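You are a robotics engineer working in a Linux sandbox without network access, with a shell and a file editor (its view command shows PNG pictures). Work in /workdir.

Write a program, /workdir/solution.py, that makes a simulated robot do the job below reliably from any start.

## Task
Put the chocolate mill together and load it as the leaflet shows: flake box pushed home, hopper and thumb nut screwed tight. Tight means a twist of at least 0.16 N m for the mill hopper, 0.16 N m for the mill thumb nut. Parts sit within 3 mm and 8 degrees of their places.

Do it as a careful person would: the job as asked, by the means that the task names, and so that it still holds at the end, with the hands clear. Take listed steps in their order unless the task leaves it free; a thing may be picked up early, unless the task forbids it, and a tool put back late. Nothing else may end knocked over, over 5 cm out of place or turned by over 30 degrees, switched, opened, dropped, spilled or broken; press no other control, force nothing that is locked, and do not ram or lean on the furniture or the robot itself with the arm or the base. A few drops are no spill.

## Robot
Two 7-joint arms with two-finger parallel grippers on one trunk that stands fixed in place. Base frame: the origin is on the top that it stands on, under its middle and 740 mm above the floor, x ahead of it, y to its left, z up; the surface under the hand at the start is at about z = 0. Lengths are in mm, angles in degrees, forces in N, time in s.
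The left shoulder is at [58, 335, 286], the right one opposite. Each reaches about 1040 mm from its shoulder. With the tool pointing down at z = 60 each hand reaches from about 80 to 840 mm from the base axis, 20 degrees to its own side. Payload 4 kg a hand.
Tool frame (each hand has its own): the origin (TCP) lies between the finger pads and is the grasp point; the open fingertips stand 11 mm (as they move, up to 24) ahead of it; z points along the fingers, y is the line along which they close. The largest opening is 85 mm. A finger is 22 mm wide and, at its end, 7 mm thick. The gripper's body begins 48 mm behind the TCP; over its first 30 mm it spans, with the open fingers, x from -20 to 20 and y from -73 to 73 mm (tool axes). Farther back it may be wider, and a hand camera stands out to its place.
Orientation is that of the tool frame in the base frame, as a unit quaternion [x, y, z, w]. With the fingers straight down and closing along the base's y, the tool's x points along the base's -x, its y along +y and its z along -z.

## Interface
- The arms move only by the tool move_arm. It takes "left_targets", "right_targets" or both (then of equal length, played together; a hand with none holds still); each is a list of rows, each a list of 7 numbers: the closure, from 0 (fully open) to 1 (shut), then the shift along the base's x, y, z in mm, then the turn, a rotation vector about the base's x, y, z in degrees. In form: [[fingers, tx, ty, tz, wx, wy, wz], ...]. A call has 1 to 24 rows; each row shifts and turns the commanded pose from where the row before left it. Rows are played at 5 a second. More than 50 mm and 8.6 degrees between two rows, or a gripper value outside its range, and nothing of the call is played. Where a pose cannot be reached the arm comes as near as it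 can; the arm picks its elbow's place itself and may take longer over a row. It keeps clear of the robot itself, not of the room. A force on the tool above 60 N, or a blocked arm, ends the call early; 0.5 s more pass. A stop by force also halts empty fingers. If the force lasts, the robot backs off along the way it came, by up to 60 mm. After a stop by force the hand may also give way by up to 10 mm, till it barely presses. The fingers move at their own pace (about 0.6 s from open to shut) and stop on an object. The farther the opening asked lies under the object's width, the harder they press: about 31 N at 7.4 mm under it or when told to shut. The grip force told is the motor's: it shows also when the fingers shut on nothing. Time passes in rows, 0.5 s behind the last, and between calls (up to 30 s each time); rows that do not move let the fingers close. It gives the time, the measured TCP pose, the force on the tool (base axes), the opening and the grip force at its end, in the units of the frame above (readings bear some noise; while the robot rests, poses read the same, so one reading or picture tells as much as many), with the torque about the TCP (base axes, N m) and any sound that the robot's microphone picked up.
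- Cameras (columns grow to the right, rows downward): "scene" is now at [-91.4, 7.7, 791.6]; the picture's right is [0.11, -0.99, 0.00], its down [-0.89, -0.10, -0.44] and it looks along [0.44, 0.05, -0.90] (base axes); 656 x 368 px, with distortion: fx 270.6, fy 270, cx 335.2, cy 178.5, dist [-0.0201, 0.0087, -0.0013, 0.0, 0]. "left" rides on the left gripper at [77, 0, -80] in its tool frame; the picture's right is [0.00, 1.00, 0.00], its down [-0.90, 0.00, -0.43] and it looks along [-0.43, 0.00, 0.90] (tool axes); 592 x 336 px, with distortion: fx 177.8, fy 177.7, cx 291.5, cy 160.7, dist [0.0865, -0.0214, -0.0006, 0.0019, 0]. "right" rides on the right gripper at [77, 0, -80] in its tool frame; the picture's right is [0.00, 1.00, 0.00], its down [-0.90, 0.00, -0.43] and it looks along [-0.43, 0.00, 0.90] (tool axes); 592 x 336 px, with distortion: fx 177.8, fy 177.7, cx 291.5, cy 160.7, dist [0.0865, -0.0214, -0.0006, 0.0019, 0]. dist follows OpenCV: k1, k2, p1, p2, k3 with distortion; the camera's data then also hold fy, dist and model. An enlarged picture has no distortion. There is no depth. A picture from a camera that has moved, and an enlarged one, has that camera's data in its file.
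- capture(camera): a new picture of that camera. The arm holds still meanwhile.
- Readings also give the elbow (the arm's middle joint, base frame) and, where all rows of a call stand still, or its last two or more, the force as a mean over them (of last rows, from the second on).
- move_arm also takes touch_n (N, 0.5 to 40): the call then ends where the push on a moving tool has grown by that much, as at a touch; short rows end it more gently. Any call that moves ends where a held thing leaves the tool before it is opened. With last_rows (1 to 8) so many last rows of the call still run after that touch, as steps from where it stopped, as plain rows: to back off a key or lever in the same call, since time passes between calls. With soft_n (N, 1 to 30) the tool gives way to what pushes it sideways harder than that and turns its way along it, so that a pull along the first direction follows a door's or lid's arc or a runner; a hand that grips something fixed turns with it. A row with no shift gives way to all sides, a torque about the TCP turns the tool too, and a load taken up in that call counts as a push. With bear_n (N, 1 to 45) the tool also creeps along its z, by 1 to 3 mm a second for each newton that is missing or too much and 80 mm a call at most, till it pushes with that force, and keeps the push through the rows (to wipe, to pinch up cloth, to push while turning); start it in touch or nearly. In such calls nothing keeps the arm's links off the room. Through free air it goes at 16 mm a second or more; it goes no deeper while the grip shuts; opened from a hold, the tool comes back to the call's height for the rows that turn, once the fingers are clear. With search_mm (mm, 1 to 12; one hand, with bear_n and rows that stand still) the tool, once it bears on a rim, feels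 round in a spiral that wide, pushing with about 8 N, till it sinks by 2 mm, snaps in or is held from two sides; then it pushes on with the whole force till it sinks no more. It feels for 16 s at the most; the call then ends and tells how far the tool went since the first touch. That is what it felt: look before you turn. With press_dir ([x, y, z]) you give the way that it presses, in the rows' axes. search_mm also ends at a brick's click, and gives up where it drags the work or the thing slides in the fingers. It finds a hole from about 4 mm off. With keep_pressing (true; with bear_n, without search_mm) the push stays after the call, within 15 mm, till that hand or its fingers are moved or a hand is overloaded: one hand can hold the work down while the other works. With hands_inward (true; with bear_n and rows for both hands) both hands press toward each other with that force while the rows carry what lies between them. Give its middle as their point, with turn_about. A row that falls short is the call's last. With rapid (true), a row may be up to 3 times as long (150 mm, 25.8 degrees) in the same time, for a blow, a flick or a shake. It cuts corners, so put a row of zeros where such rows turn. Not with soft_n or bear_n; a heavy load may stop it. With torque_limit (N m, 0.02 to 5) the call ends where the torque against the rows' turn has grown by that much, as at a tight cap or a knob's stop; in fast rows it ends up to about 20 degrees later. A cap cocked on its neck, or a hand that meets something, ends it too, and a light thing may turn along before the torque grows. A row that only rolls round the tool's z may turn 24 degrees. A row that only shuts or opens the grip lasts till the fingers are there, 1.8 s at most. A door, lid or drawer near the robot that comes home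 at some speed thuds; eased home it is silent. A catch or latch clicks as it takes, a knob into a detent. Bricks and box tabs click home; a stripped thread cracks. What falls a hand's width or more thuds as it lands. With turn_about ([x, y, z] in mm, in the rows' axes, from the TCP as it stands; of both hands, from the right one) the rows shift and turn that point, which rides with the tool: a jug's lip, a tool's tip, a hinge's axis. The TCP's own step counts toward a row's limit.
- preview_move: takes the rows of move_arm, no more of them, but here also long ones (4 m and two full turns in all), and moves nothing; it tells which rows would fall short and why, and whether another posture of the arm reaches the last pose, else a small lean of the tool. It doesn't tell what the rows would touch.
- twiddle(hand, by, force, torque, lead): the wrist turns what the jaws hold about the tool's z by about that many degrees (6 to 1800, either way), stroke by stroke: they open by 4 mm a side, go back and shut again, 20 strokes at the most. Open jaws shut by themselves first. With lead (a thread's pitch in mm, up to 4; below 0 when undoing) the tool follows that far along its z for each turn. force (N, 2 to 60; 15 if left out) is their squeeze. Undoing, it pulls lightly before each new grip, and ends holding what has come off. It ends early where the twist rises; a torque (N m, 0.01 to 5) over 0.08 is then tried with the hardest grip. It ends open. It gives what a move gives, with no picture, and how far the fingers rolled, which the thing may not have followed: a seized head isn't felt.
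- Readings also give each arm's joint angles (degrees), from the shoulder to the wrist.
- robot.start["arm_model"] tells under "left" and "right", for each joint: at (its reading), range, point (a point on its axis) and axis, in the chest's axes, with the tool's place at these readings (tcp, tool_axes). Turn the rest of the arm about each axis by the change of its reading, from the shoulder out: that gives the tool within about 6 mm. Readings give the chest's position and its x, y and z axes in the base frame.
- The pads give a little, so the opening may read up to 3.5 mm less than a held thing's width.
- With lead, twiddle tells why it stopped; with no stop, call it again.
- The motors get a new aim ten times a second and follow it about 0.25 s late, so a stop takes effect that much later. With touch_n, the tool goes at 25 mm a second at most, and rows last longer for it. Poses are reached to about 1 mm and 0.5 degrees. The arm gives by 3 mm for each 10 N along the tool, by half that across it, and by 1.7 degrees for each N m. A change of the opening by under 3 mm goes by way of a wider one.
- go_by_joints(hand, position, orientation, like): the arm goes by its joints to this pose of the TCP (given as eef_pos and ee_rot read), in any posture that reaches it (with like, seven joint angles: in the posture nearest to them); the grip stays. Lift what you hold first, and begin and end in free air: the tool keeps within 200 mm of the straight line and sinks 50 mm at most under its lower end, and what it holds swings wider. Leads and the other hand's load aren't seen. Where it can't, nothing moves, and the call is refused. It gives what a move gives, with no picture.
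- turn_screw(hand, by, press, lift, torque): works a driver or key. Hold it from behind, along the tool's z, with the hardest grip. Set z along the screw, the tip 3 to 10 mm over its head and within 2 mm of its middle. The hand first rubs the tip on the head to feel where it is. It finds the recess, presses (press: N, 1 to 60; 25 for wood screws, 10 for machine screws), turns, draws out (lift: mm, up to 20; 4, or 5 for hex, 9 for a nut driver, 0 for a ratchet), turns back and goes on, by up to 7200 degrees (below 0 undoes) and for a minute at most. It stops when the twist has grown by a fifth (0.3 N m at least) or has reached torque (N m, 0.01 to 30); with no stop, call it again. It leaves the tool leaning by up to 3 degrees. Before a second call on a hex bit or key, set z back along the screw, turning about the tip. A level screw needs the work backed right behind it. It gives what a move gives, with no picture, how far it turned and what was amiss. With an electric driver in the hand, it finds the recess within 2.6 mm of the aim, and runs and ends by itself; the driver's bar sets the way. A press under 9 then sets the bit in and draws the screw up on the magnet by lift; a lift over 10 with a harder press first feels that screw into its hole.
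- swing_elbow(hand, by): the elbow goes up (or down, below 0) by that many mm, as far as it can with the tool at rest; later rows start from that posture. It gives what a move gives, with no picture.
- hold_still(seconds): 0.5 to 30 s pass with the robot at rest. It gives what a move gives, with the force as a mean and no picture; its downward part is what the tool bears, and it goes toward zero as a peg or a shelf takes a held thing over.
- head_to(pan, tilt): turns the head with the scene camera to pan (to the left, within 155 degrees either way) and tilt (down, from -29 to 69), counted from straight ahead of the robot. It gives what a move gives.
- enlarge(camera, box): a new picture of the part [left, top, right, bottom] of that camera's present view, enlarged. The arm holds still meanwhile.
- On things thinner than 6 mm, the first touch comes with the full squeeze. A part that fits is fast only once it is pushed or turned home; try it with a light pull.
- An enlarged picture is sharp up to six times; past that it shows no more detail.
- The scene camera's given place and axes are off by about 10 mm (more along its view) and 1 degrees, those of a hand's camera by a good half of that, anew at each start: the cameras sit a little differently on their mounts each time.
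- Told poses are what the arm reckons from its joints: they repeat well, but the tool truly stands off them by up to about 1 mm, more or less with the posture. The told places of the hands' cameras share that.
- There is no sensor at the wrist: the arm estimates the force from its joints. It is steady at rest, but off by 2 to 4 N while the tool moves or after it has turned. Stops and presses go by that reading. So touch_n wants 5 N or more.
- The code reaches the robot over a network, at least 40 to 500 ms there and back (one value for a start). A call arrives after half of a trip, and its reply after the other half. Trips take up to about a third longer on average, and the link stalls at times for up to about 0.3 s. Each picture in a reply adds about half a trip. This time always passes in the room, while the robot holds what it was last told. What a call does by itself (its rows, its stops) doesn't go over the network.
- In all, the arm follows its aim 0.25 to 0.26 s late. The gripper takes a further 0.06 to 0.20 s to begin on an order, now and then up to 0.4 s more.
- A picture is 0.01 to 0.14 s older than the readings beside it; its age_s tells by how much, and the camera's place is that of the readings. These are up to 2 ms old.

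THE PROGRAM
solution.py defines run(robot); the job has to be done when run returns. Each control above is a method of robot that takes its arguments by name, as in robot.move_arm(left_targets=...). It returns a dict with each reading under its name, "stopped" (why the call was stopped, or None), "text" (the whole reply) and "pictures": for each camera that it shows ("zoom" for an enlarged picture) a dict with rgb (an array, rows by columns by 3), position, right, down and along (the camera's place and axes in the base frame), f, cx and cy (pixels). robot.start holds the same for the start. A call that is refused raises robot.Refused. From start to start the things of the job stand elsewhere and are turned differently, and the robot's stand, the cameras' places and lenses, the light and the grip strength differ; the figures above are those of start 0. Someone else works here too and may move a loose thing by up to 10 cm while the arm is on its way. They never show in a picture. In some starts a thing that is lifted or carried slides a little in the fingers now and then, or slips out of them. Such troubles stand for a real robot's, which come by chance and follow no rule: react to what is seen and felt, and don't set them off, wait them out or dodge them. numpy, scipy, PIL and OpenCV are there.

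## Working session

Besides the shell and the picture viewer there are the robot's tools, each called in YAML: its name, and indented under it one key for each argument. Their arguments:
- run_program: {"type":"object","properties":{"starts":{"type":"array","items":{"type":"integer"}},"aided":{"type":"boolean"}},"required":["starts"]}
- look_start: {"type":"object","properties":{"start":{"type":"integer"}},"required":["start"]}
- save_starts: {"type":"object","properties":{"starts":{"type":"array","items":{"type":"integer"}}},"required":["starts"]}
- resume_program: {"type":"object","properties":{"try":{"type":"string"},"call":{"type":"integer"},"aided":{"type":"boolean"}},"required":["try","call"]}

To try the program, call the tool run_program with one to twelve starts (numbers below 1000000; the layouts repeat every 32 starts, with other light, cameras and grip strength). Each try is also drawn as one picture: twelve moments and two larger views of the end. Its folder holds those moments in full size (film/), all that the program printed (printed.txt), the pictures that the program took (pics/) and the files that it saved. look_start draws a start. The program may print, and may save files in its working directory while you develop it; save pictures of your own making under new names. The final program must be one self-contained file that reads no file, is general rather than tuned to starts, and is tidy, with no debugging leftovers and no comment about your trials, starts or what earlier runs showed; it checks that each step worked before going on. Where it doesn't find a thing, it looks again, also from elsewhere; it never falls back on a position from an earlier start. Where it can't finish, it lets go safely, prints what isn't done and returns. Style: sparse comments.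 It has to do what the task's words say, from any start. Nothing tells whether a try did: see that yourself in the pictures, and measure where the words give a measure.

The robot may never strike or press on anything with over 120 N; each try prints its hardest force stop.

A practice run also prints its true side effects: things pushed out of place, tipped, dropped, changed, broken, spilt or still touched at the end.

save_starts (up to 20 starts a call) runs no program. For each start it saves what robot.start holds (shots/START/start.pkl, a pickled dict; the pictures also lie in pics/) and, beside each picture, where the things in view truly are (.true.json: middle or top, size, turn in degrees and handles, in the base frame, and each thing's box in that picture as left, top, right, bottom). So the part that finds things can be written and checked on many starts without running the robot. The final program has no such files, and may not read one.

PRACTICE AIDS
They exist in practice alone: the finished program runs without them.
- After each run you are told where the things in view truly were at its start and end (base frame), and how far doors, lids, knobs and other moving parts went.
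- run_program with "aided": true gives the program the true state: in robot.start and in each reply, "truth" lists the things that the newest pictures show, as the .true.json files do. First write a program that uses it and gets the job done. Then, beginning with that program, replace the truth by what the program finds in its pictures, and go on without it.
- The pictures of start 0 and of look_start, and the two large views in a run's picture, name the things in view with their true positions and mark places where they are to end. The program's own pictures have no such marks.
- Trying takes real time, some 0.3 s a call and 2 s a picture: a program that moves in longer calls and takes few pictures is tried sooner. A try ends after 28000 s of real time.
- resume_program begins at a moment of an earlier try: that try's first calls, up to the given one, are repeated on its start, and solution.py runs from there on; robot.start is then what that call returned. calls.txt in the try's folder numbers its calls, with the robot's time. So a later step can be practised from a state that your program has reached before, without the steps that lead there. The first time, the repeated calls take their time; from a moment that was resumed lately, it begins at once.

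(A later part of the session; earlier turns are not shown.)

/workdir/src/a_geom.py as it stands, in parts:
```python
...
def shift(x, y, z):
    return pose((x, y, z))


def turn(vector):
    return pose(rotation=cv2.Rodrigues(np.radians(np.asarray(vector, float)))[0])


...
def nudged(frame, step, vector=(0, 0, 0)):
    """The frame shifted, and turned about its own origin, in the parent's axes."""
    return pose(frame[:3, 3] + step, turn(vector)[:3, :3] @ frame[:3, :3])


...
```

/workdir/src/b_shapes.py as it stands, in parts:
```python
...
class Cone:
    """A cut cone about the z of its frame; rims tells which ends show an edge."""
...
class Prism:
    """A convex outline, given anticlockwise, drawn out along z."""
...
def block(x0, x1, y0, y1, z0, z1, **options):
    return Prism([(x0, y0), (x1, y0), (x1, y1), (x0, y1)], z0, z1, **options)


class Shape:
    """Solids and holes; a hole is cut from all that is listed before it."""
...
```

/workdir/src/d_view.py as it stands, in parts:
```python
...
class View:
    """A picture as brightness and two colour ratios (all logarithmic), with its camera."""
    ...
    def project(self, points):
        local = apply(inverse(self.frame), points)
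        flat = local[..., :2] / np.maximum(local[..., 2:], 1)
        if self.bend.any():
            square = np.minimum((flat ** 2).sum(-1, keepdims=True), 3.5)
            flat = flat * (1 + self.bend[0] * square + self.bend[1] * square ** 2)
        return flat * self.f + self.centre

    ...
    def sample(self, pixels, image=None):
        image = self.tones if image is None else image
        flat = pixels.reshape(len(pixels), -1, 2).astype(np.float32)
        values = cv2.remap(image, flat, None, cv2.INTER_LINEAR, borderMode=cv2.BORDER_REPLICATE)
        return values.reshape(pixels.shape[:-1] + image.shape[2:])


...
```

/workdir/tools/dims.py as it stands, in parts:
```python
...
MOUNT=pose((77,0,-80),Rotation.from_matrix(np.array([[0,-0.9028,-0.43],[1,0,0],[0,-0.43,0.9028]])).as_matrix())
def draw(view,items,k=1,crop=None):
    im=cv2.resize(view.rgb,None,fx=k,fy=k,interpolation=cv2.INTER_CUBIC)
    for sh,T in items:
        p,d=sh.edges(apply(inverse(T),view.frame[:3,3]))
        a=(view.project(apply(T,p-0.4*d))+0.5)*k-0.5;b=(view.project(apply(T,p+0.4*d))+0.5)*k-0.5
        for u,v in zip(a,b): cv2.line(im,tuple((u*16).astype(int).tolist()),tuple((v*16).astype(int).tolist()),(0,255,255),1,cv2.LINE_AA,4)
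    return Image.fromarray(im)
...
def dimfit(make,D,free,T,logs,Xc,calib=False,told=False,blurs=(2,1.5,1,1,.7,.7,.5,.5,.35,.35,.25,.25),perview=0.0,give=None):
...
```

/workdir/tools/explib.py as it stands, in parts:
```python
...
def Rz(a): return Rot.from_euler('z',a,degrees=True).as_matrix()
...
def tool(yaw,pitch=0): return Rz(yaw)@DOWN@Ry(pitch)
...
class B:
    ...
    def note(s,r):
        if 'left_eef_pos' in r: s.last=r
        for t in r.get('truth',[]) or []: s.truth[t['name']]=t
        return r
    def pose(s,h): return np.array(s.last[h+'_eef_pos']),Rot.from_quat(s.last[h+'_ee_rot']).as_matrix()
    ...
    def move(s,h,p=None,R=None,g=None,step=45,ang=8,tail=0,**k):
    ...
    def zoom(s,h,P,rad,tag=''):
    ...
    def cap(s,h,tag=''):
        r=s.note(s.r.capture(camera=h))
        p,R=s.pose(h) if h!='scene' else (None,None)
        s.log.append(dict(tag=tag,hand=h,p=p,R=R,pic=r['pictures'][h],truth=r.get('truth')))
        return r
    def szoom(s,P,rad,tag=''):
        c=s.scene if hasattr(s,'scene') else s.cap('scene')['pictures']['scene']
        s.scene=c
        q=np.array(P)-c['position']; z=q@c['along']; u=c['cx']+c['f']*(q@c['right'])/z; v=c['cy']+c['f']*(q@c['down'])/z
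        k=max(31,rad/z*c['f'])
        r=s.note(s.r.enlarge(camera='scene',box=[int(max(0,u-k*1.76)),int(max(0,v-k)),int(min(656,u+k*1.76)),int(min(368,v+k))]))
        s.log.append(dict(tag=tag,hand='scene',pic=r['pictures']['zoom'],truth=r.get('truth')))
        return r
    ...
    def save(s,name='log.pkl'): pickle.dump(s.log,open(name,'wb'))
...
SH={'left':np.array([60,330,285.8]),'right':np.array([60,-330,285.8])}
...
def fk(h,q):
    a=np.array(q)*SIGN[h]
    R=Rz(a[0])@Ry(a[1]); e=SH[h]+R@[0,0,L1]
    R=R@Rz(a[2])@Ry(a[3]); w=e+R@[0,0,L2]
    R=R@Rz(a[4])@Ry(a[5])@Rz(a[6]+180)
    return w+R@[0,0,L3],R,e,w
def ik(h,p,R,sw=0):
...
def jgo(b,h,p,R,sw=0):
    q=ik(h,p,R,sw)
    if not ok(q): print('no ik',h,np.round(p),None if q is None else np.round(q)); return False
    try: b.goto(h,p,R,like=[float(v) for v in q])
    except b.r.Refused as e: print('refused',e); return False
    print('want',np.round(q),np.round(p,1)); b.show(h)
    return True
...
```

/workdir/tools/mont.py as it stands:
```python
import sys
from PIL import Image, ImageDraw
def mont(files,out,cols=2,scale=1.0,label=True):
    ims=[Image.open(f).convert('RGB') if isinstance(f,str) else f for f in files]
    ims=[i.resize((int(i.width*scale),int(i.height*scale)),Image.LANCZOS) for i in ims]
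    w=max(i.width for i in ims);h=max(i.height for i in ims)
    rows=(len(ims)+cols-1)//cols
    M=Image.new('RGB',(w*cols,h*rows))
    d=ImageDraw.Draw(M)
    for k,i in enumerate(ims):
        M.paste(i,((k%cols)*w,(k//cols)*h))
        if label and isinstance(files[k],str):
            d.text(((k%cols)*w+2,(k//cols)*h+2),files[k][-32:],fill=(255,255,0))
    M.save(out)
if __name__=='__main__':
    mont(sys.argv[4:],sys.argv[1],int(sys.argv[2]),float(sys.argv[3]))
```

View /workdir/tmp/a.png

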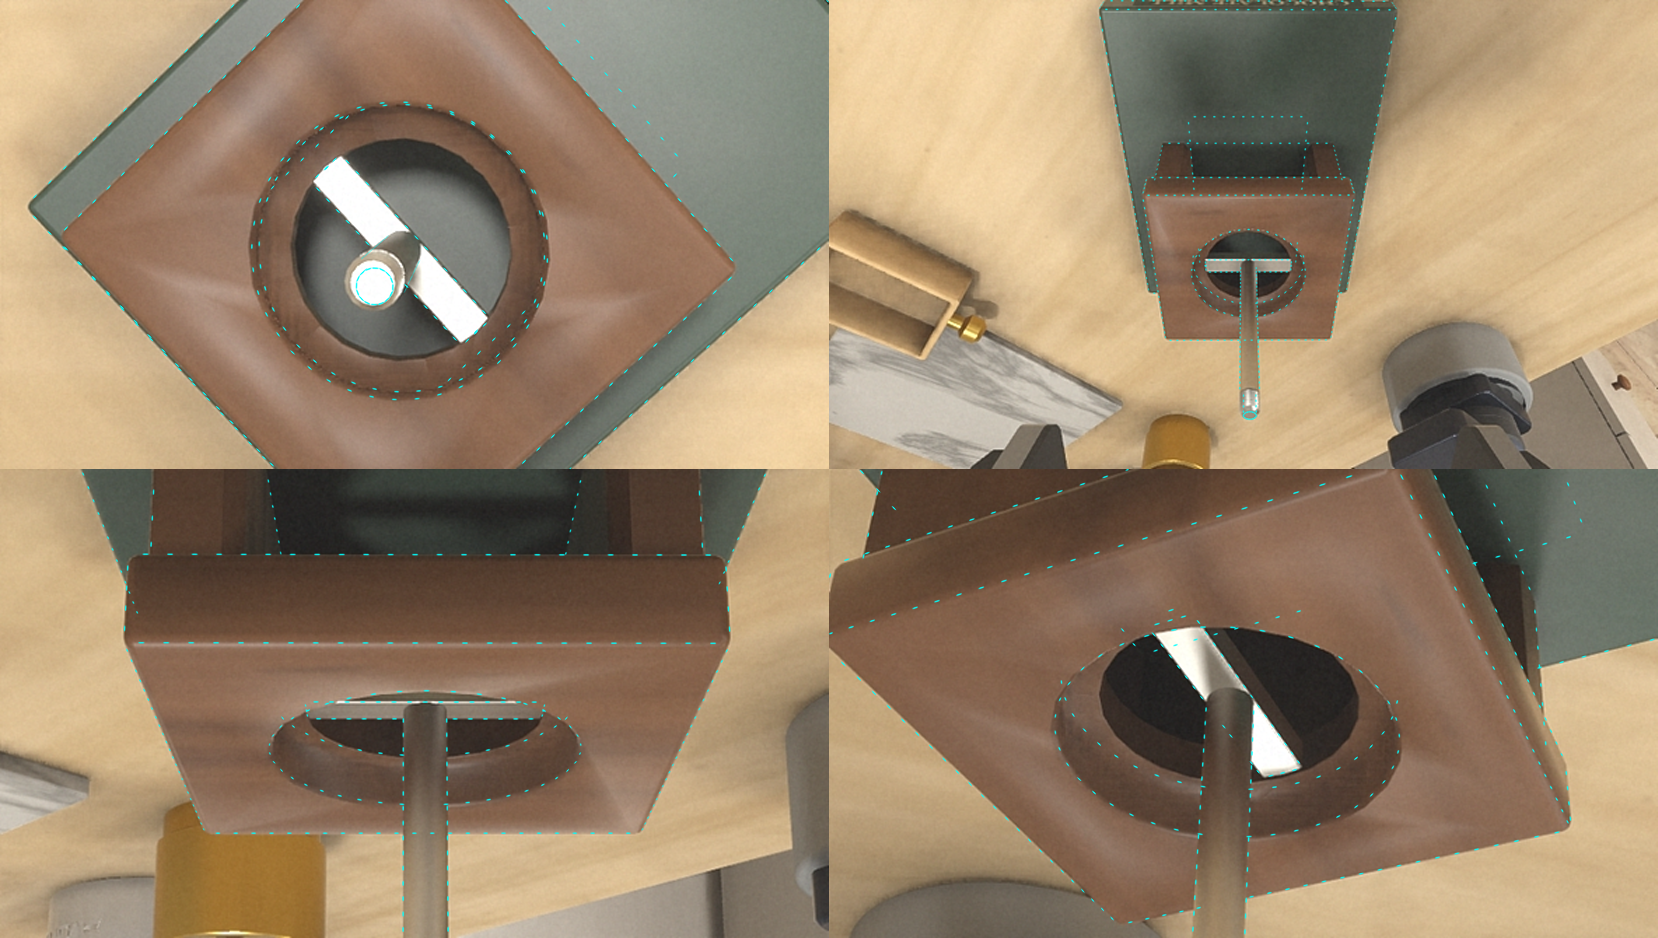

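```bash
cd /workdir && cat > tmp/t.py <<'EOF'
exec(open('tools/dims.py').read())
L=pickle.load(open('runs/004_start0/log.pkl','rb'))
def base(pw,pf,pl,ph,tw,tz,sz,ww,wf,wr,seat,ir,sr,top,ow,bw,bz,tl,tr):
    return Shape(block(-tw,tw,-tw,tw,seat,tz,spacing=4,rims=(0,1),posts=False),Cone(wr,wr,seat,tz,hole=True),block(-tw,tw,-tw,tw,sz,seat,spacing=4,rims=(1,0),posts=False),Cone(ir,ir,sz,seat,rims=(0,1),hole=True),
      block(-ww,-ow,-wf,wf,ph,sz,rims=(1,0),spacing=5),block(ow,ww,-wf,wf,ph,sz,rims=(1,0),spacing=5),block(-pw,pw,-pf,pl-pf,0,ph,spacing=5),
      block(-ir,ir,-bw,bw,bz-3,bz,rims=(0,1),posts=False),Cone(sr,sr,bz,top-tl,rims=(0,1)),Cone(tr,tr,top-12,top,rims=(0,1),count=16))
D=dict(pw=65,pf=105,pl=165,ph=14,tw=47,tz=68,sz=53,ww=44,wf=44,wr=28.7,seat=57,ir=22,sr=4,top=153,ow=30,bw=4,bz=57,tl=10,tr=2.6)
T=shift(234,-21,0)@turn(Z*42)@shift(0,22.5,0)
logs=[L[i] for i in (1,4,7,10,13)]
free=[k for k in D if k not in('pw','pl','top')]
D,T,Xc,vs=dimfit(base,D,[],T,logs,MOUNT,True,blurs=(5,4,3,2,1,1))
D,T,Xc,vs=dimfit(base,D,free,T,L[1:16],Xc,True,blurs=(1,.7,.5,.5,.35,.35,.25,.25))
np.save('tmp/Xr.npy',Xc)
ims=[]
def go(make,D,fixed,T,idx,Xc,pv=0.3,**k):
    logs=[L[i] for i in idx]
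    D,T,_,vs=dimfit(make,D,[],T,logs,Xc,blurs=(4,3,2),perview=pv,**k) if pv<1 else (D,T,0,0)
    D,T,_,vs=dimfit(make,D,[k for k in D if k not in fixed],T,logs,Xc,perview=pv,blurs=(1,1,.7,.7,.5,.5,.35,.35,.25,.25) if pv<1 else (3,3,2,2,1,1,.7,.7,.5,.5,.35,.35,.25,.25),**k)
    ims.extend(draw(v,[(make(**D),T)]).crop((110,0,490,335)) for v in (vs[0],vs[-1]))
def plate(R,h,r,H,s,top,b): return Shape(Cone(R,R,0,h),Cone(r,r,h,H),block(-s,s,-s,s,H,top,spacing=2),Cone(b,b,0,top,hole=True))
go(plate,dict(R=22.7,h=4,r=11.5,H=41,s=7,top=51,b=4.5),[],shift(559,-331,0)@turn(Z*-71),(16,17,18),Xc)
def nut(R,z0,H,b): return Shape(Cone(R,R,z0,H),Cone(b,b,z0,H,hole=True))
go(nut,dict(R=14.7,z0=2,H=16,b=4.4),['H'],shift(394,-423,0),(19,20),Xc)
def wheel(R,H,b): return Shape(Cone(R,R,0,H),Cone(b,b,0,H,hole=True))
go(wheel,dict(R=22.5,H=26,b=10.5),[],shift(250,-412,0),(21,22,23),Xc)
def crank(x0,w,x1,x2,w2,x3,t,s,kx,nr,z1,z2,kr,z3,kr2,top,tr):
    F=shift(kx,0,0)
    return Shape(Prism([(x0,-w),(x1,-w),(x2,-w2),(x3,-w2/2),(x3,w2/2),(x2,w2),(x1,w),(x0,w)],0,t,spacing=2),block(-s,s,-s,s,0,t,hole=True,spacing=2),Cone(nr,nr,t,z1,(1,0),F),Cone(kr,kr2,z2,z3,(1,0),F),Cone(kr2,tr,z3,top,(0,1),F))
go(crank,dict(x0=-13,w=13,x1=13,x2=67,w2=8,x3=72,t=8,s=7.4,kx=62,nr=4.5,z1=13,z2=16,kr=9,z3=33,kr2=10,top=43,tr=6),[],shift(233,-270,4)@turn(Z*-33)@turn(Y*-6)@shift(-27.5,0,0),(24,25,26),Xc)
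def box(w,l,H,t,fl,kz,kr,k1,k2,nr,te):
    F=shift(0,-l,kz)@turn(X*90)
    return Shape(block(-w,w,-l,l,0,H),block(-w+t,w-t,-l+te,l-te,fl,H,hole=True),block(-w,w,-l,l,0,fl,rims=(0,0),posts=False),Cone(nr,nr,0,k1-3,(0,0),F),Cone(kr,kr,k1,k2,(1,1),F))
go(box,dict(w=28.5,l=39,H=35,t=4,fl=3,kz=17,kr=9,k1=11,k2=18,nr=4,te=4),['w'],shift(342,184,23)@turn(Z*-88)@turn(Y*11)@shift(0,11,-17.5),(28,27,29),MOUNT,pv=5)
def disc(R,h,r,H,b): return Shape(Cone(R,R,0,h),Cone(r,r,h,H),Cone(b,b,0,H,hole=True))
go(disc,dict(R=27,h=2,r=9,H=18,b=4.5),['R'],shift(394,427,0),(30,31),MOUNT,pv=5,give=(9,9,9,.01,.01,.01))
def hop(R,H,b,z0,r): return Shape(Cone(R,R,z0,H),Cone(r,r,0,z0,(1,0)),Cone(b,b,0,H,hole=True))
go(hop,dict(R=29.2,H=48,b=24.3,z0=9,r=27.5),['R','H'],shift(100,217,0),(32,33),MOUNT,pv=5,give=(9,9,9,.01,.01,.01))
mont(ims,'tmp/a.png',4)
EOF
python3 tmp/t.py
```

```text
{'pw': 65.0, 'pf': 105.0, 'pl': 165.0, 'ph': 14.0, 'tw': 47.0, 'tz': 68.0, 'sz': 53.0, 'ww': 44.0, 'wf': 44.0, 'wr': 28.7, 'seat': 57.0, 'ir': 22.0, 'sr': 4.0, 'top': 153.0, 'ow': 30.0, 'bw': 4.0, 'bz': 57.0, 'tl': 10.0, 'tr': 2.6} 
  pos [218.98  -4.18   0.07] [-0.1  -0.01 42.57] score 0.666 cam [ 75.69  -4.51 -82.97] [-0.58  0.23 -0.69] V 0.0
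{'pw': 65.0, 'pf': 105.06, 'pl': 165.0, 'ph': 14.25, 'tw': 47.0, 'tz': 68.61, 'sz': 53.75, 'ww': 44.07, 'wf': 43.76, 'wr': 28.66, 'seat': 61.15, 'ir': 21.88, 'sr': 4.04, 'top': 153.0, 'ow': 29.9, 'bw': 4.02, 'bz': 60.13, 'tl': 9.48, 'tr': 3.13} 
  pos [219.04  -4.14  -0.5 ] [-0.09 -0.01 42.57] score 0.471 cam [ 75.47  -4.5  -82.69] [-0.57  0.25 -0.65] V 0.0
{'R': 22.7, 'h': 4.0, 'r': 11.5, 'H': 41.0, 's': 7.0, 'top': 51.0, 'b': 4.5} 
  pos [ 559.31 -331.92   -0.69] [ -0.19  -0.2  -70.67] score 0.877 cam [ 75.47  -4.5  -82.69] [-0.57  0.25 -0.65] V 0.27
{'R': 22.77, 'h': 4.56, 'r': 11.93, 'H': 39.49, 's': 7.17, 'top': 50.96, 'b': 4.48} 
  pos [ 559.36 -331.84   -0.38] [ -0.14  -0.05 -72.11] score 0.614 cam [ 75.47  -4.5  -82.69] [-0.57  0.25 -0.65] V 0.19
{'R': 14.7, 'z0': 2.0, 'H': 16.0, 'b': 4.4} 
  pos [ 394.46 -423.03   -1.32] [ 0.25  0.12 -0.02] score 0.935 cam [ 75.47  -4.5  -82.69] [-0.57  0.25 -0.65] V 0.08
{'R': 15.05, 'z0': 4.94, 'H': 16.0, 'b': 4.18} 
  pos [ 394.46 -423.     -1.41] [ 0.28  0.22 -0.05] score 0.581 cam [ 75.47  -4.5  -82.69] [-0.57  0.25 -0.65] V 0.07
{'R': 22.5, 'H': 26.0, 'b': 10.5} 
  pos [ 249.67 -411.96   -1.72] [ 0.69  0.82 -0.1 ] score 0.961 cam [ 75.47  -4.5  -82.69] [-0.57  0.25 -0.65] V 0.2
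{'R': 22.74, 'H': 24.54, 'b': 10.31} 
  pos [ 249.97 -411.99   -0.36] [ 0.64  1.28 -0.23] score 0.706 cam [ 75.47  -4.5  -82.69] [-0.57  0.25 -0.65] V 0.1
{'x0': -13.0, 'w': 13.0, 'x1': 13.0, 'x2': 67.0, 'w2': 8.0, 'x3': 72.0, 't': 8.0, 's': 7.4, 'kx': 62.0, 'nr': 4.5, 'z1': 13.0, 'z2': 16.0, 'kr': 9.0, 'z3': 33.0, 'kr2': 10.0, 'top': 43.0, 'tr': 6.0} 
  pos [ 209.27 -254.65    2.12] [ -2.1   -5.08 -33.2 ] score 0.746 cam [ 75.47  -4.5  -82.69] [-0.57  0.25 -0.65] V 0.21
{'x0': -12.47, 'w': 12.93, 'x1': 12.58, 'x2': 66.73, 'w2': 7.42, 'x3': 70.46, 't': 11.74, 's': 7.92, 'kx': 61.58, 'nr': 4.77, 'z1': 13.0, 'z2': 20.94, 'kr': 9.95, 'z3': 35.35, 'kr2': 10.95, 'top': 43.16, 'tr': 7.0} 
  pos [ 210.51 -253.83    0.88] [  1.52  -5.87 -33.18] score 0.561 cam [ 75.47  -4.5  -82.69] [-0.57  0.25 -0.65] V 0.3
{'w': 28.5, 'l': 44.83, 'H': 38.2, 't': -0.47, 'fl': 2.12, 'kz': 26.86, 'kr': 2.94, 'k1': 6.1, 'k2': 16.9, 'nr': 5.56, 'te': -0.48} 
  pos [354.49 188.64  -5.96] [  7.37  11.13 -88.77] score 0.376 cam [ 77.   0. -80.] [0. 0. 0.] V 3.3
{'R': 27.0, 'h': 0.0, 'r': -0.0, 'H': 17.32, 'b': -0.0} 
  pos [387.08 439.58 -18.5 ] [ 0. -0. -0.] score 0.428 cam [ 77.   0. -80.] [0. 0. 0.] V 7.15
{'R': 29.2, 'H': 48.0, 'b': 23.6, 'z0': 11.26, 'r': 27.13} 
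  pos [113.05 215.29   0.84] [-0.  0. -0.] score 0.498 cam [ 77.   0. -80.] [0. 0. 0.] V 5.89
```

View /workdir/tmp/a.png

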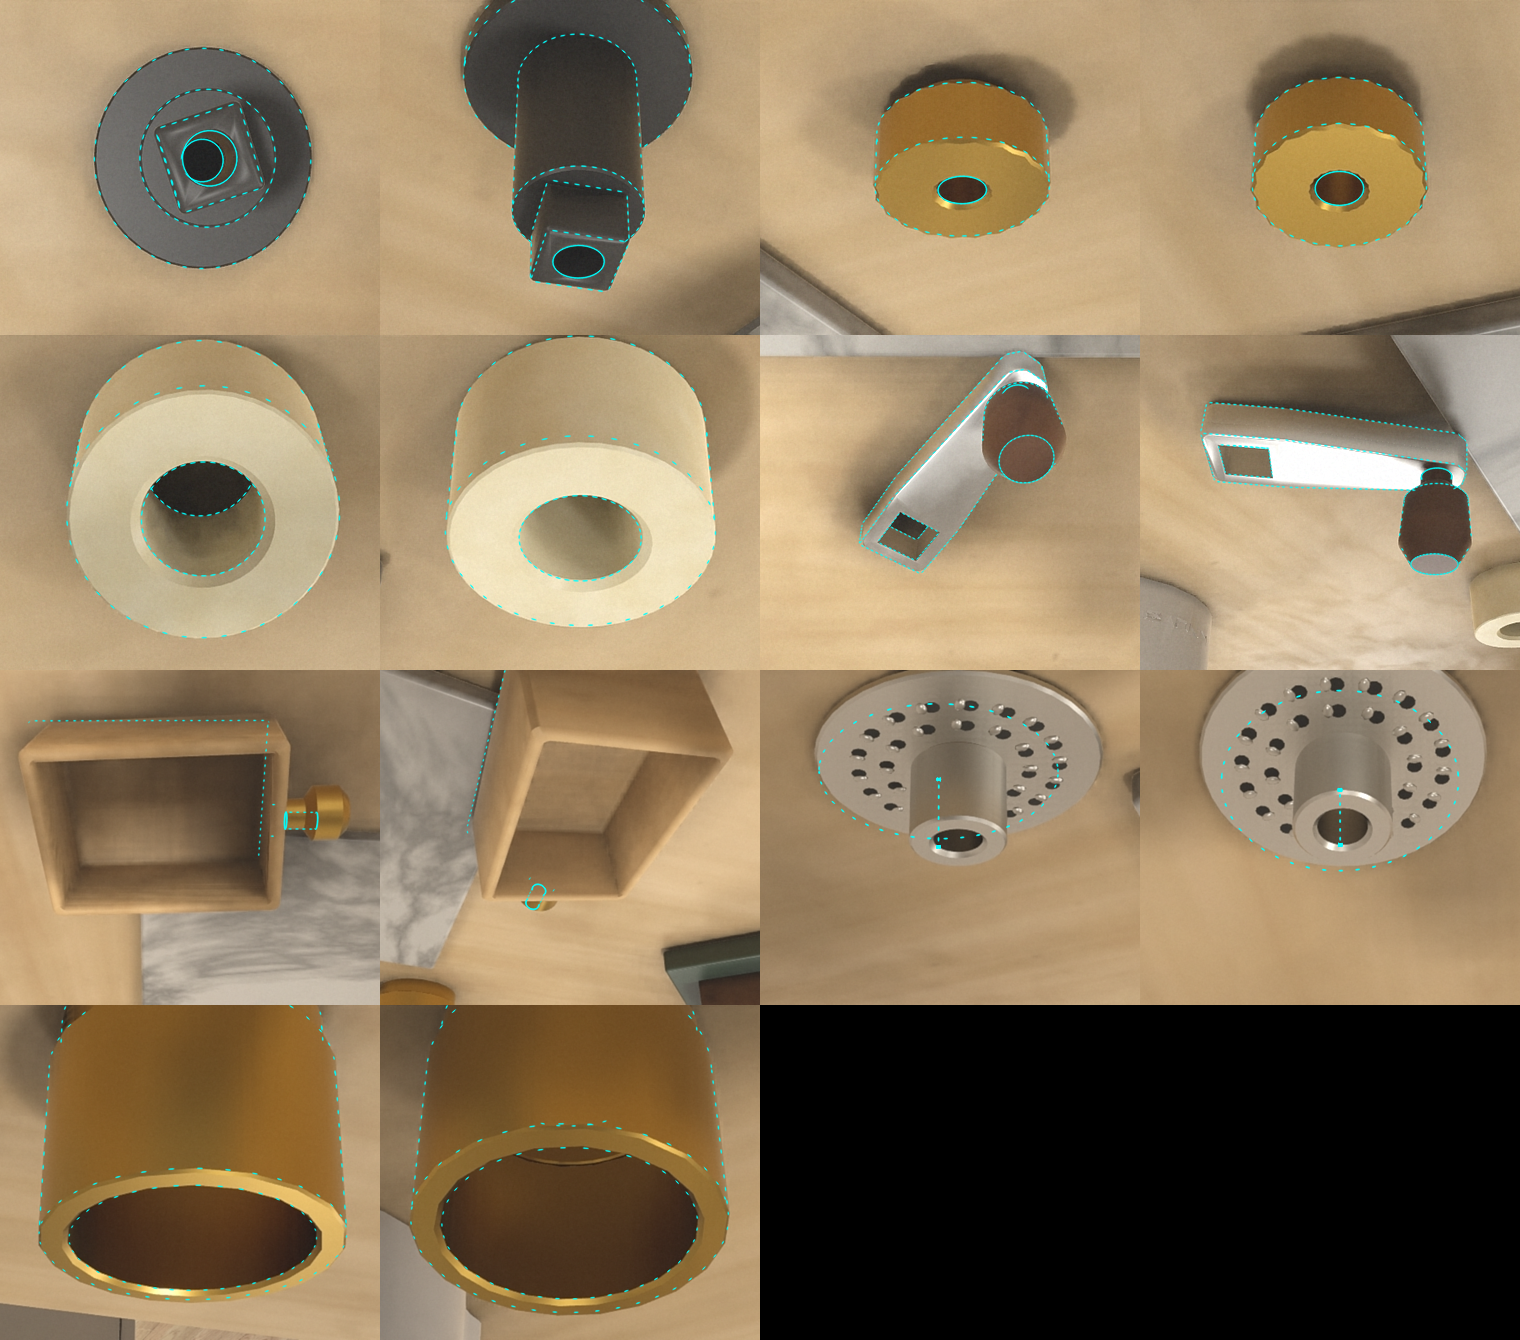

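```bash
cd /workdir && cat > tmp/t.py <<'EOF'
exec(open('tools/dims.py').read())
L=pickle.load(open('runs/004_start0/log.pkl','rb'))
ims=[]
def box(w,l,H,t,fl,kz,kr,k1,k2,nr,te):
    F=shift(0,-l,kz)@turn(X*90)
    return Shape(block(-w,w,-l,l,0,H),block(-w+t,w-t,-l+te,l-te,fl,H,hole=True),block(-w,w,-l,l,0,fl,rims=(0,0),posts=False),Cone(nr,nr,0,k1-3,(0,0),F),Cone(kr,kr,k1,k2,(1,1),F))
def disc(R,h,r,H,b): return Shape(Cone(R,R,0,h),Cone(r,r,h,H),Cone(b,b,0,H,hole=True))
rng=np.random.default_rng(0)
def go(make,D,fixed,T,idx):
    sh=make(**D);logs=[]
    for i in idx:
        v=View(L[i]['pic'],pose(L[i]['p'],L[i]['R'])@MOUNT)
        T1,s=max((fit(sh,nudged(T,rng.normal(0,4,3)),[v],blurs=(3,2,1.5,1,.7),give=(9,9,9,1,1,1)) for _ in range(25)),key=lambda a:a[1])
        print(T1[:3,3]-T[:3,3],s); logs.append({**L[i],'p':L[i]['p']-(T1[:3,3]-T[:3,3])})
    D,T,_,vs=dimfit(make,D,[k for k in D if k not in fixed],T,logs,MOUNT,perview=2,blurs=(1,1,.7,.7,.5,.5,.35,.35,.25,.25))
    ims.extend(draw(v,[(make(**D),T)]).crop((110,0,490,335)) for v in (vs[0],vs[-1]))
go(box,dict(w=28.5,l=39,H=35,t=4,fl=3,kz=17,kr=9,k1=11,k2=18,nr=4,te=4),['w'],shift(342,184,23)@turn(Z*-88)@turn(Y*11)@shift(0,11,-17.5),(28,27,29))
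go(disc,dict(R=27,h=2.5,r=8,H=18,b=4.5),['R'],shift(394,427,0),(30,31))
mont(ims,'tmp/a.png',4)
import explib as E
def jac(h,q):
    p,R,_,_=E.fk(h,q);J=[]
    for i in range(7):
        q2=np.array(q,float);q2[i]+=0.01;p2,R2,_,_=E.fk(h,q2);J.append(np.r_[p2-p,Rotation.from_matrix(R2@R.T).as_rotvec(degrees=True)]*100)
    return np.array(J).T,p,R
def follow(h,q,p1,R1):
    q=np.array(q,float)
    for k in range(40,0,-1):
        J,p,R=jac(h,q);q+=np.linalg.pinv(J)@np.r_[p1-p,Rotation.from_matrix(R1@R.T).as_rotvec(degrees=True)]/k
    return q
q=[-0.2,5.5,0,102.1,.1,72.5,.1]
for i,real in zip((1,4,7,10,13),([46.4, 6.9, -39.3, 111.7, 21.9, 63.3, -95.7],[15.0, 13.2, -22.8, 113.8, -18.3, 57.2, -75.0],[-8.9, 37.2, -20.6, 109.6, -31.3, 68.4, -38.4],[28.6, 48.2, -30.2, 70.4, 2.6, 95.4, -36.2],[32.1, 28.7, -51.1, 92.7, 23.5, 80.2, 1.7])):
    p,R,_,_=E.fk('right',q); q=follow('right',q,np.r_[p[:2],250],R); q=follow('right',q,np.r_[L[i]['p'][:2],250],L[i]['R']); q=follow('right',q,L[i]['p'],L[i]['R'])
    print(q,real,E.fk('right',q)[2]-E.fk('right',real)[2],E.fk('right',E.ik('right',L[i]['p'],L[i]['R']))[2]-E.fk('right',real)[2]); q=real
O=[]
for s in (0,2,7,9,11,12):
    st=pickle.load(open(f'shots/{s}/start.pkl','rb')); v=View(st['pictures']['scene'])
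    g=np.stack([*np.meshgrid(np.arange(900,-300,-4.),np.arange(1000,-1000,-4.),indexing='ij'),np.zeros((300,500))],-1)
    im=np.ascontiguousarray(v.sample(v.project(g),v.rgb)); im[::25,::3]=(0,0,255);im[::3,::25]=(0,0,255);im[225]=255;im[:,250]=255;O.append(Image.fromarray(im))
mont(O,'tmp/b.png',3)
mont(['tmp/b.png','tmp/a.png'],'tmp/c.png',1,label=False);Image.open('tmp/c.png').crop((0,0,1520,935)).save('tmp/c.png')
EOF
python3 tmp/t.py
```

```text
[ -2.82 -11.21   3.83] 0.5071911422355394
[ 6.08  9.56 -1.39] 0.618707845330367
[ 9.71  3.66 -0.43] 0.5605868162002556
{'w': 28.5, 'l': 39.4, 'H': 35.04, 't': 3.43, 'fl': 4.31, 'kz': 19.38, 'kr': 8.9, 'k1': 11.19, 'k2': 19.54, 'nr': 4.94, 'te': 3.61} 
  pos [353.01 187.98   5.53] [  8.33   9.12 -87.19] score 0.356 cam [ 77.   0. -80.] [0. 0. 0.] V 0.93
[10.31 -8.36 -1.48] 0.727258636498193
[ -4.3  -13.2    1.57] 0.691387151155144
{'R': 27.0, 'h': 0.05, 'r': 8.91, 'H': 16.0, 'b': 4.36} 
  pos [393.96 426.81   2.5 ] [ 0.26  0.53 -0.06] score 0.7 cam [ 77.   0. -80.] [0. 0. 0.] V 0.19
[ 40.25   6.18 -46.21 112.79  21.99  63.57 -96.47] [46.4, 6.9, -39.3, 111.7, 21.9, 63.3, -95.7] [-0.3  -7.35  0.6 ] [-30.52  -4.34   1.79]
[ 15.39  12.48 -22.54 114.43 -18.7   57.25 -74.98] [15.0, 13.2, -22.8, 113.8, -18.3, 57.2, -75.0] [-5.13 -0.74  1.17] [-22.37  23.12   2.39]
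[ -7.37  36.22 -18.54 110.13 -32.52  69.01 -37.31] [-8.9, 37.2, -20.6, 109.6, -31.3, 68.4, -38.4] [-4.75  7.45  4.29] [-11.14  62.51   9.55]
[ 27.82  47.6  -31.66  71.21   2.96  95.4  -36.91] [28.6, 48.2, -30.2, 70.4, 2.6, 95.4, -36.2] [-0.57 -5.15  3.25] [-61.91  52.45  20.25]
[ 32.16  26.74 -50.05  93.9   21.73  79.89   2.78] [32.1, 28.7, -51.1, 92.7, 23.5, 80.2, 1.7] [-10.89  -6.61   6.69] [-111.75   25.67   25.66]
```

View /workdir/tmp/c.png

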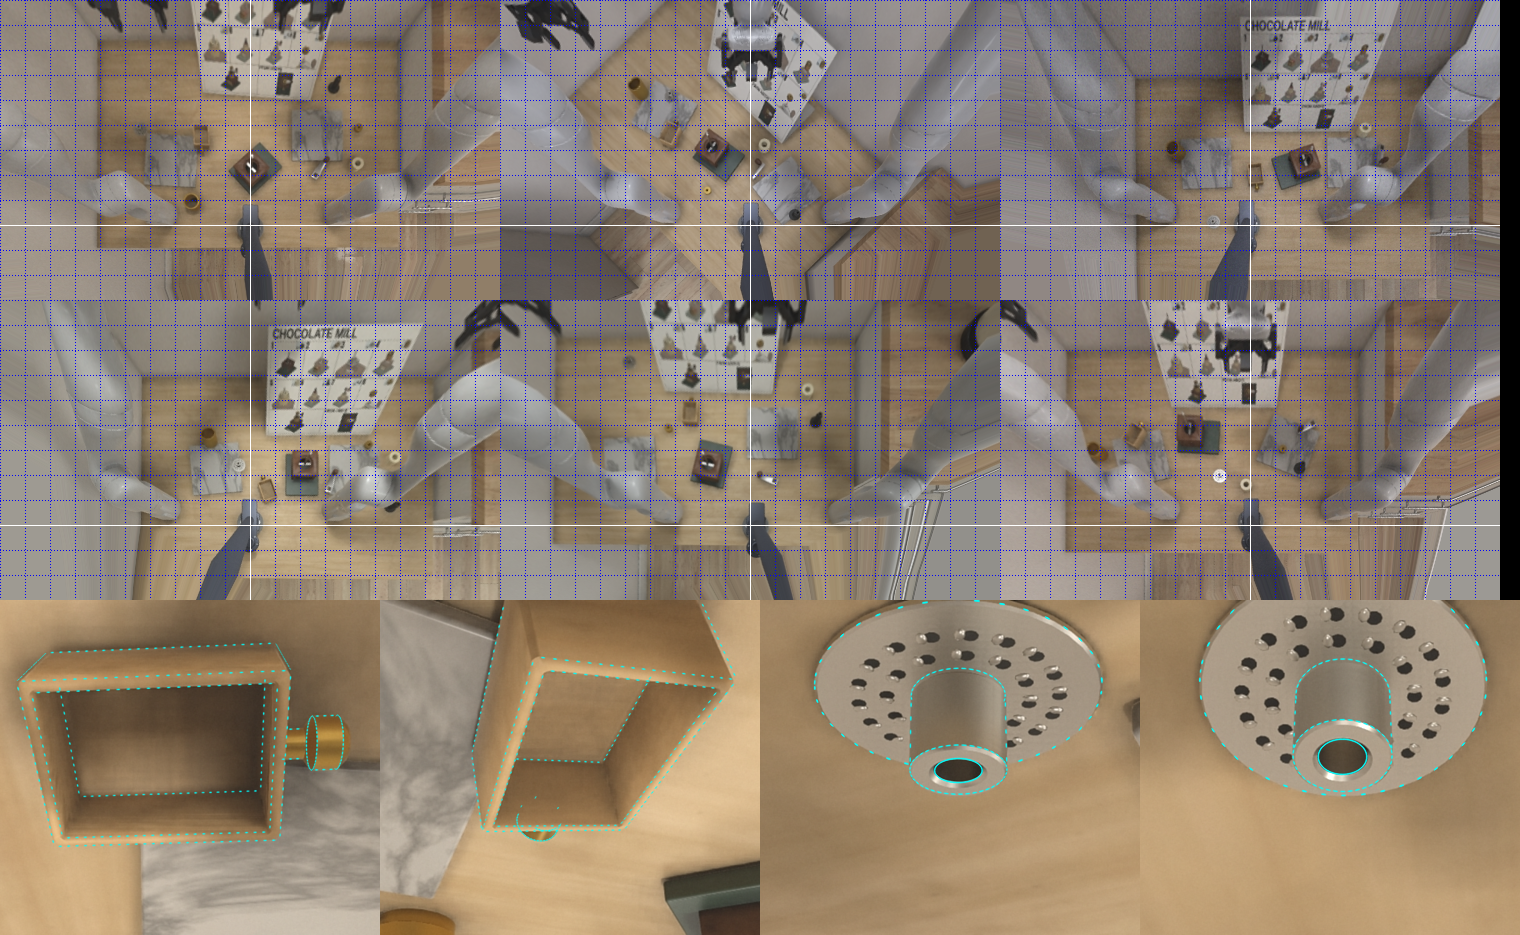

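```bash
cd /workdir && cat >> tools/explib.py <<'EOF'
import builtins
_f=open('out.txt','w')
def print(*a): builtins.print(*a,file=_f,flush=True)
def show(s,h,tag=''):
    r=s.last; R=s.pose(h)[1]
    ex=[l for l in r['text'].split('\n') if not l.startswith(('clock','left_','right_','chest','head','left joints','right joints'))]
    print(tag,r['clock'],r[h+'_eef_pos'],round(np.degrees(np.arctan2(R[1,0],R[0,0]))),'F',r[h+'_wrist_force'],'Mz',r[h+'_moment'][2],'w',r[h+'_grip_width'],r[h+'_grasp_force'],ex or '')
B.show=show
def tip(w): return 10.5+np.sqrt(57.15**2-(w/2-4.9)**2)-43.04
def G(w): return float(np.clip(1-w/85,0,1))
def swing(b,h,p,yaw):
    p0,R0=b.pose(h); az=lambda p:np.degrees(np.arctan2(p[1]-SH[h][1],p[0]-60)); wr=lambda a:(a+180)%360-180
    y0=az(p0)+wr(np.degrees(np.arctan2(R0[1,0],R0[0,0]))-az(p0)); y1=az(p)+wr(yaw-az(p))
    b.move(h,(p0+p)/2,tool((y0+y1)/2)); b.move(h,p,tool(y1)); b.move(h,p,tool(y1))
def tr(b,*names):
    b.cap('scene')
    for n in names: t=b.truth[n]; print('   truth',n,t['centre'],t['yaw'],t['tilt'],t['foot_top_z'],{k:v for k,v in t.items() if k not in('name','centre','size','yaw','tilt','foot_top_z','box')})
def pick(b,h,xy,ztip,w,yaw,op=None):
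    b.grip[h]=G(op or w+16); swing(b,h,np.r_[xy[:2],240],yaw); b.move(h,[*xy[:2],ztip+tip(w)],tool(yaw),step=30); b.show(h,'at'); b.move(h,g=1); b.show(h,'shut'); b.move(h,[*xy[:2],240],step=30); b.show(h,'up')
def up(b,h,w): b.move(h,g=G(w)); b.show(h,'open'); b.move(h,[*b.pose(h)[0][:2],240],step=30)
EOF
cat > tmp/e.py <<'EOF'
def run(robot):
    b=B(robot); T=dict(b.truth); BASE='chocolate mill base'
    jgo(b,'left',[400,330,300],tool(0)); jgo(b,'right',[400,-330,300],tool(0))
    by=T[BASE]['yaw']; S=np.array(T[BASE]['centre'])*[1,1,0]+Rz(by)@[0,22.5,0]; W=lambda x,y,z:S+Rz(by)@[x,y,z]
    print(S)
    h='right'; n='mill flake box'; t=T[n]
    pick(b,h,np.array(t['centre'])+Rz(t['yaw'])@[0,10.5-22,0],15,57,t['yaw']-90)
    z=14+15+tip(57)
    swing(b,h,W(0,-114,240),by-90); b.move(h,W(0,-114,z+4),step=30); b.zoom(h,W(0,-70,30),80); b.move(h,W(0,-114,z-4),step=1,touch_n=6); b.show(h,'touch')
    b.move(h,W(0,-114,z+1.2)); b.show(h); b.move(h,W(0,-70,z+1.2),step=4,touch_n=8); b.show(h,'in'); b.move(h,g=G(72)); b.move(h,W(0,-80,110)); b.move(h,W(0,-128,110),g=1); b.move(h,W(0,-128,14+12+24)); tr(b,n,BASE)
    for y in (-100,-90,-84,-82,-80,-78,-77,-76,-75,-74,-73):
        b.move(h,W(0,y,50),step=2,tail=2); b.show(h,y)
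    tr(b,n,BASE); b.move(h,W(0,-100,50)); b.zoom(h,W(0,-44,35),50); b.move(h,W(0,-100,240)); tr(b,n,BASE)
    n='grating disc'; t=T[n]
    pick(b,h,np.array(t['centre']),8,18,74); swing(b,h,W(0,0,240),45); z=8+tip(18)
    b.move(h,W(0,0,156+z)); b.zoom(h,W(0,0,160),45); b.move(h,W(0,0,140+z),step=1,touch_n=6); b.show(h,'thread')
    if b.last['stopped']: b.move(h,tail=3,bear_n=6,search_mm=3); b.show(h,'search')
    b.move(h,W(0,0,109),step=4,touch_n=8); b.show(h,'low'); tr(b,n); up(b,h,30); tr(b,n,BASE); b.zoom(h,W(0,0,65),45)
    swing(b,h,np.array([400,-330,300]),0)
    h='left'; n='mill hopper'; t=T[n]
    pick(b,h,np.array(t['centre']),33,59,-60); swing(b,h,W(0,0,240),-20); z=33+tip(59)
    b.move(h,W(0,0,72+z),step=20); b.zoom(h,W(0,0,85),55); b.move(h,W(0,0,58+z),step=1,touch_n=6); b.show(h,'hop touch'); tr(b,n)
    b.move(h,tail=3,bear_n=6,search_mm=3); b.show(h,'search'); tr(b,n)
    for i in range(4):
        b.note(robot.twiddle(hand=h,by=300,force=25,torque=0.25,lead=2)); b.show(h,'tw'); tr(b,n,BASE)
    up(b,h,75); b.szoom(W(0,0,80),80)
    b.save()
EOF
cat tools/explib.py tmp/e.py > solution.py
```

```text
(no output)
```

run_program:
  starts: [8]
  aided: true

```text
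start 8: the program ran to its end; ended at 230 s after 86 calls; force stops 0; side effects: none; picture: runs/005_start8/film.png
truly, at the start (base frame, mm): chocolate mill base middle [246.0, -129.0, 77.0], turned 152.0 degrees; mill flake box middle [406.0, -110.0, 18.0], turned -1.0 degrees; grating disc middle [201.0, 167.0, 9.0], turned 68.0 degrees; white chocolate wheel middle [297.0, -385.0, 21.0], turned -12.0 degrees; mill press plate middle [539.0, -435.0, 26.0], turned -114.0 degrees; mill crank middle [439.0, -460.0, 30.0], turned -100.0 degrees; mill hopper middle [455.0, 347.0, 24.0], turned -71.0 degrees; mill thumb nut middle [230.0, -308.0, 8.0], turned 49.0 degrees; chocolate mill leaflet middle [627.0, -116.0, 133.0], turned -92.0 degrees; marble crank board middle [379.0, -376.0, 4.0], turned -86.0 degrees; marble disc board middle [368.0, 171.0, 4.0], turned -90.0 degrees
truly, at the end (base frame, mm): chocolate mill base middle [246.0, -129.0, 77.0], turned 151.0 degrees; mill flake box middle [241.0, -136.0, 34.0], turned 151.0 degrees; grating disc middle [212.0, 231.0, 9.0], turned 62.0 degrees; white chocolate wheel middle [297.0, -385.0, 21.0], turned -12.0 degrees; mill press plate middle [539.0, -435.0, 26.0], turned -114.0 degrees; mill crank middle [439.0, -460.0, 30.0], turned -100.0 degrees; mill hopper middle [235.0, -149.0, 88.0], turned -31.0 degrees; mill thumb nut middle [230.0, -308.0, 8.0], turned 49.0 degrees; marble crank board middle [379.0, -376.0, 4.0], turned -86.0 degrees; chocolate mill leaflet middle [627.0, -116.0, 133.0], turned -92.0 degrees; marble disc board middle [368.0, 171.0, 4.0], turned -90.0 degrees
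```

```bash
cd /workdir; d=$(ls -d runs/* | tail -1); cat $d/out.txt; python3 tools/mont.py tmp/a.png 3 0.8 $d/pics/*zoom.png; tail -2 $d/calls.txt
```

```text
want [ -0.   6.   0. 102.   0.  72.  -0.] [400 330 300]
 7.7 [399.6, 329.8, 300.0] 0 F [1.4, -1.5, 1.0] Mz -0.22 w 85.2 0.0 
want [  0.   6.  -0. 102.  -0.  72.   0.] [ 400 -330  300]
 15.7 [399.9, -329.8, 299.6] 0 F [-2.1, -5.0, 3.5] Mz -0.12 w 85.2 0.0 
[ 235.43688984 -148.86632084    0.        ]
at 22.3 [405.9, -122.1, 33.7] -91 F [-1.6, -4.7, 1.7] Mz -0.01 w 73.2 0.1 
shut 23.8 [405.8, -122.1, 33.9] -91 F [-1.3, -4.0, 1.8] Mz -0.13 w 56.8 22.6 
up 26.0 [405.3, -121.0, 240.7] -91 F [-1.2, -4.8, 1.7] Mz -0.1 w 56.8 22.1 
touch 36.8 [289.3, -47.6, 50.1] 62 F [0.2, -0.1, 0.5] Mz -0.07 w 56.8 23.0 ["stopped in row 7 (right hand): the force on the tool changed by as much as was asked; the commanded pose now lies on the row's line, as far along as the tool got"]
 37.6 [289.1, -48.4, 50.1] 62 F [-0.1, 0.2, -0.2] Mz -0.06 w 56.8 22.9 
in 40.4 [268.0, -87.5, 50.0] 62 F [-0.6, 1.2, 0.5] Mz 0.05 w 56.8 22.8 
   truth mill flake box [262.0, -99.0, 34.0] 152.0 0 [16.0, 51.0] {}
   truth chocolate mill base [246.0, -129.0, 77.0] 152.0 0 [0.0, 153.0] {}
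-100 48.6 [283.6, -61.6, 49.9] 62 F [0.3, 0.8, 0.0] Mz 0.02 w 0.0 18.4 
-90 50.6 [277.6, -69.7, 49.6] 62 F [-0.7, 1.1, 1.4] Mz -0.05 w 0.0 18.6 
-84 52.3 [274.5, -74.3, 50.5] 62 F [0.8, 0.6, -0.5] Mz 0.12 w 0.0 18.6 
-82 53.7 [274.2, -77.0, 50.2] 62 F [-0.5, 1.2, -1.0] Mz -0.05 w 0.0 18.7 
-80 55.0 [272.6, -78.1, 49.7] 62 F [-0.6, 1.1, -1.0] Mz 0.09 w 0.0 18.3 
-78 56.2 [271.9, -80.2, 50.0] 62 F [-0.3, 0.4, -1.3] Mz 0.02 w 0.0 18.4 
-77 57.4 [271.8, -80.1, 49.9] 62 F [-0.3, 0.4, -0.9] Mz 0.02 w 0.0 18.4 
-76 58.7 [271.5, -82.0, 49.9] 62 F [0.3, 2.8, -1.3] Mz -0.03 w 0.0 13.0 
-75 59.9 [271.0, -81.8, 50.0] 62 F [2.0, 3.3, -1.1] Mz 0.01 w 0.0 12.8 
-74 61.1 [270.9, -81.9, 50.6] 62 F [3.7, 5.5, -1.8] Mz -0.01 w 0.0 13.3 
-73 62.6 [270.7, -82.0, 50.6] 62 F [4.9, 7.8, -1.9] Mz 0.01 w 0.0 12.5 
   truth mill flake box [241.0, -136.0, 34.0] 152.0 0 [16.0, 52.0] {}
   truth chocolate mill base [246.0, -129.0, 77.0] 152.0 0 [0.0, 153.0] {}
   truth mill flake box [241.0, -136.0, 34.0] 152.0 0 [16.0, 51.0] {}
   truth chocolate mill base [246.0, -129.0, 77.0] 152.0 0 [0.0, 153.0] {}
at 72.5 [201.1, 166.2, 32.2] 74 F [-0.3, 1.6, 0.6] Mz 0.15 w 34.1 0.0 
shut 73.8 [201.3, 166.9, 32.4] 74 F [-0.9, 0.8, 0.3] Mz 0.09 w 0.0 18.1 
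up 76.0 [201.5, 166.6, 240.2] 74 F [-0.2, 1.4, 0.4] Mz -0.01 w 0.0 18.2 
thread 84.1 [235.9, -149.3, 177.4] 45 F [-0.1, 1.0, 2.4] Mz -0.03 w 0.0 18.2 ["stopped in row 13 (right hand): the force on the tool changed by as much as was asked; the commanded pose now lies on the row's line, as far along as the tool got"]
search 101.3 [239.8, -148.1, 177.4] 45 F [-1.3, 2.0, 6.8] Mz -0.05 w 0.0 18.8 ['the right tool went since the first touch: [3.9, 1.0, 0.0]']
low 102.4 [239.9, -149.4, 177.4] 45 F [-0.2, 0.8, 0.4] Mz -0.16 w 0.0 18.5 ["stopped in row 2 (right hand): the force on the tool changed by as much as was asked; the commanded pose now lies on the row's line, as far along as the tool got"]
   truth grating disc [212.0, 231.0, 9.0] 62.0 0 [0.0, 18.0] {}
open 103.9 [239.8, -149.4, 177.3] 45 F [-0.5, 0.9, -1.0] Mz -0.14 w 30.0 0.1 
   truth grating disc [212.0, 231.0, 9.0] 62.0 0 [0.0, 18.0] {}
   truth chocolate mill base [246.0, -129.0, 77.0] 152.0 0 [0.0, 153.0] {}
at 114.9 [454.3, 346.4, 51.4] -60 F [1.4, -0.6, 2.0] Mz -0.12 w 75.1 0.0 
shut 116.6 [454.3, 347.0, 51.9] -60 F [1.5, -1.4, 1.9] Mz -0.03 w 57.6 22.9 
up 118.7 [454.4, 346.7, 241.3] -60 F [1.0, -0.1, -0.5] Mz 0.15 w 57.6 22.5 
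hop touch 127.8 [237.5, -148.9, 121.4] -20 F [3.1, -0.9, 0.2] Mz 0.06 w 57.6 22.4 ["stopped in row 7 (left hand): the force on the tool changed by as much as was asked; the commanded pose now lies on the row's line, as far along as the tool got"]
   truth mill hopper [235.0, -149.0, 93.0] -32.0 0 [69.0, 117.0] {}
search 145.2 [236.6, -148.2, 119.9] -22 F [-1.6, 3.8, 9.3] Mz -0.15 w 56.8 21.3 ['the left tool went since the first touch: [-0.9, 0.5, -1.6]']
   truth mill hopper [235.0, -149.0, 93.0] -37.0 0 [69.0, 117.0] {}
tw 166.9 [236.3, -148.0, 117.3] -142 F [-1.8, -1.1, 1.8] Mz -0.13 w 71.6 0.1 ['fingers rolled: 300.0', 'strokes: 3']
   truth mill hopper [235.0, -149.0, 91.0] 23.0 0 [67.0, 115.0] {}
   truth chocolate mill base [246.0, -129.0, 77.0] 151.0 0 [0.0, 153.0] {}
tw 189.1 [236.4, -148.0, 115.0] 98 F [-1.4, -0.4, -0.2] Mz -0.19 w 71.6 0.1 ['fingers rolled: 300.0', 'strokes: 3']
   truth mill hopper [235.0, -149.0, 89.0] 83.0 0 [65.0, 113.0] {}
   truth chocolate mill base [246.0, -129.0, 77.0] 151.0 0 [0.0, 153.0] {}
tw 215.1 [236.2, -148.6, 114.5] -133 F [-1.8, -1.5, 0.3] Mz -0.07 w 71.6 0.1 ['fingers rolled: 100.0', 'strokes: 3', 'stopped: the twist at the wrist rose to the torque asked for']
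   truth mill hopper [235.0, -149.0, 88.0] -29.0 0 [64.0, 112.0] {}
   truth chocolate mill base [246.0, -129.0, 77.0] 151.0 0 [0.0, 153.0] {}
tw 226.8 [235.7, -148.8, 114.3] -136 F [-0.6, -0.6, 0.1] Mz -0.11 w 71.6 0.1 ['fingers rolled: 2.0', 'strokes: 2', 'stopped: the twist at the wrist rose to the torque asked for']
   truth mill hopper [235.0, -149.0, 88.0] -31.0 0 [64.0, 112.0] {}
   truth chocolate mill base [246.0, -129.0, 77.0] 151.0 0 [0.0, 153.0] {}
open 228.3 [235.7, -148.8, 114.3] -136 F [-0.5, -0.5, 0.0] Mz -0.08 w 75.7 0.0 
85 230.1 s capture
86 230.3 s enlarge
```

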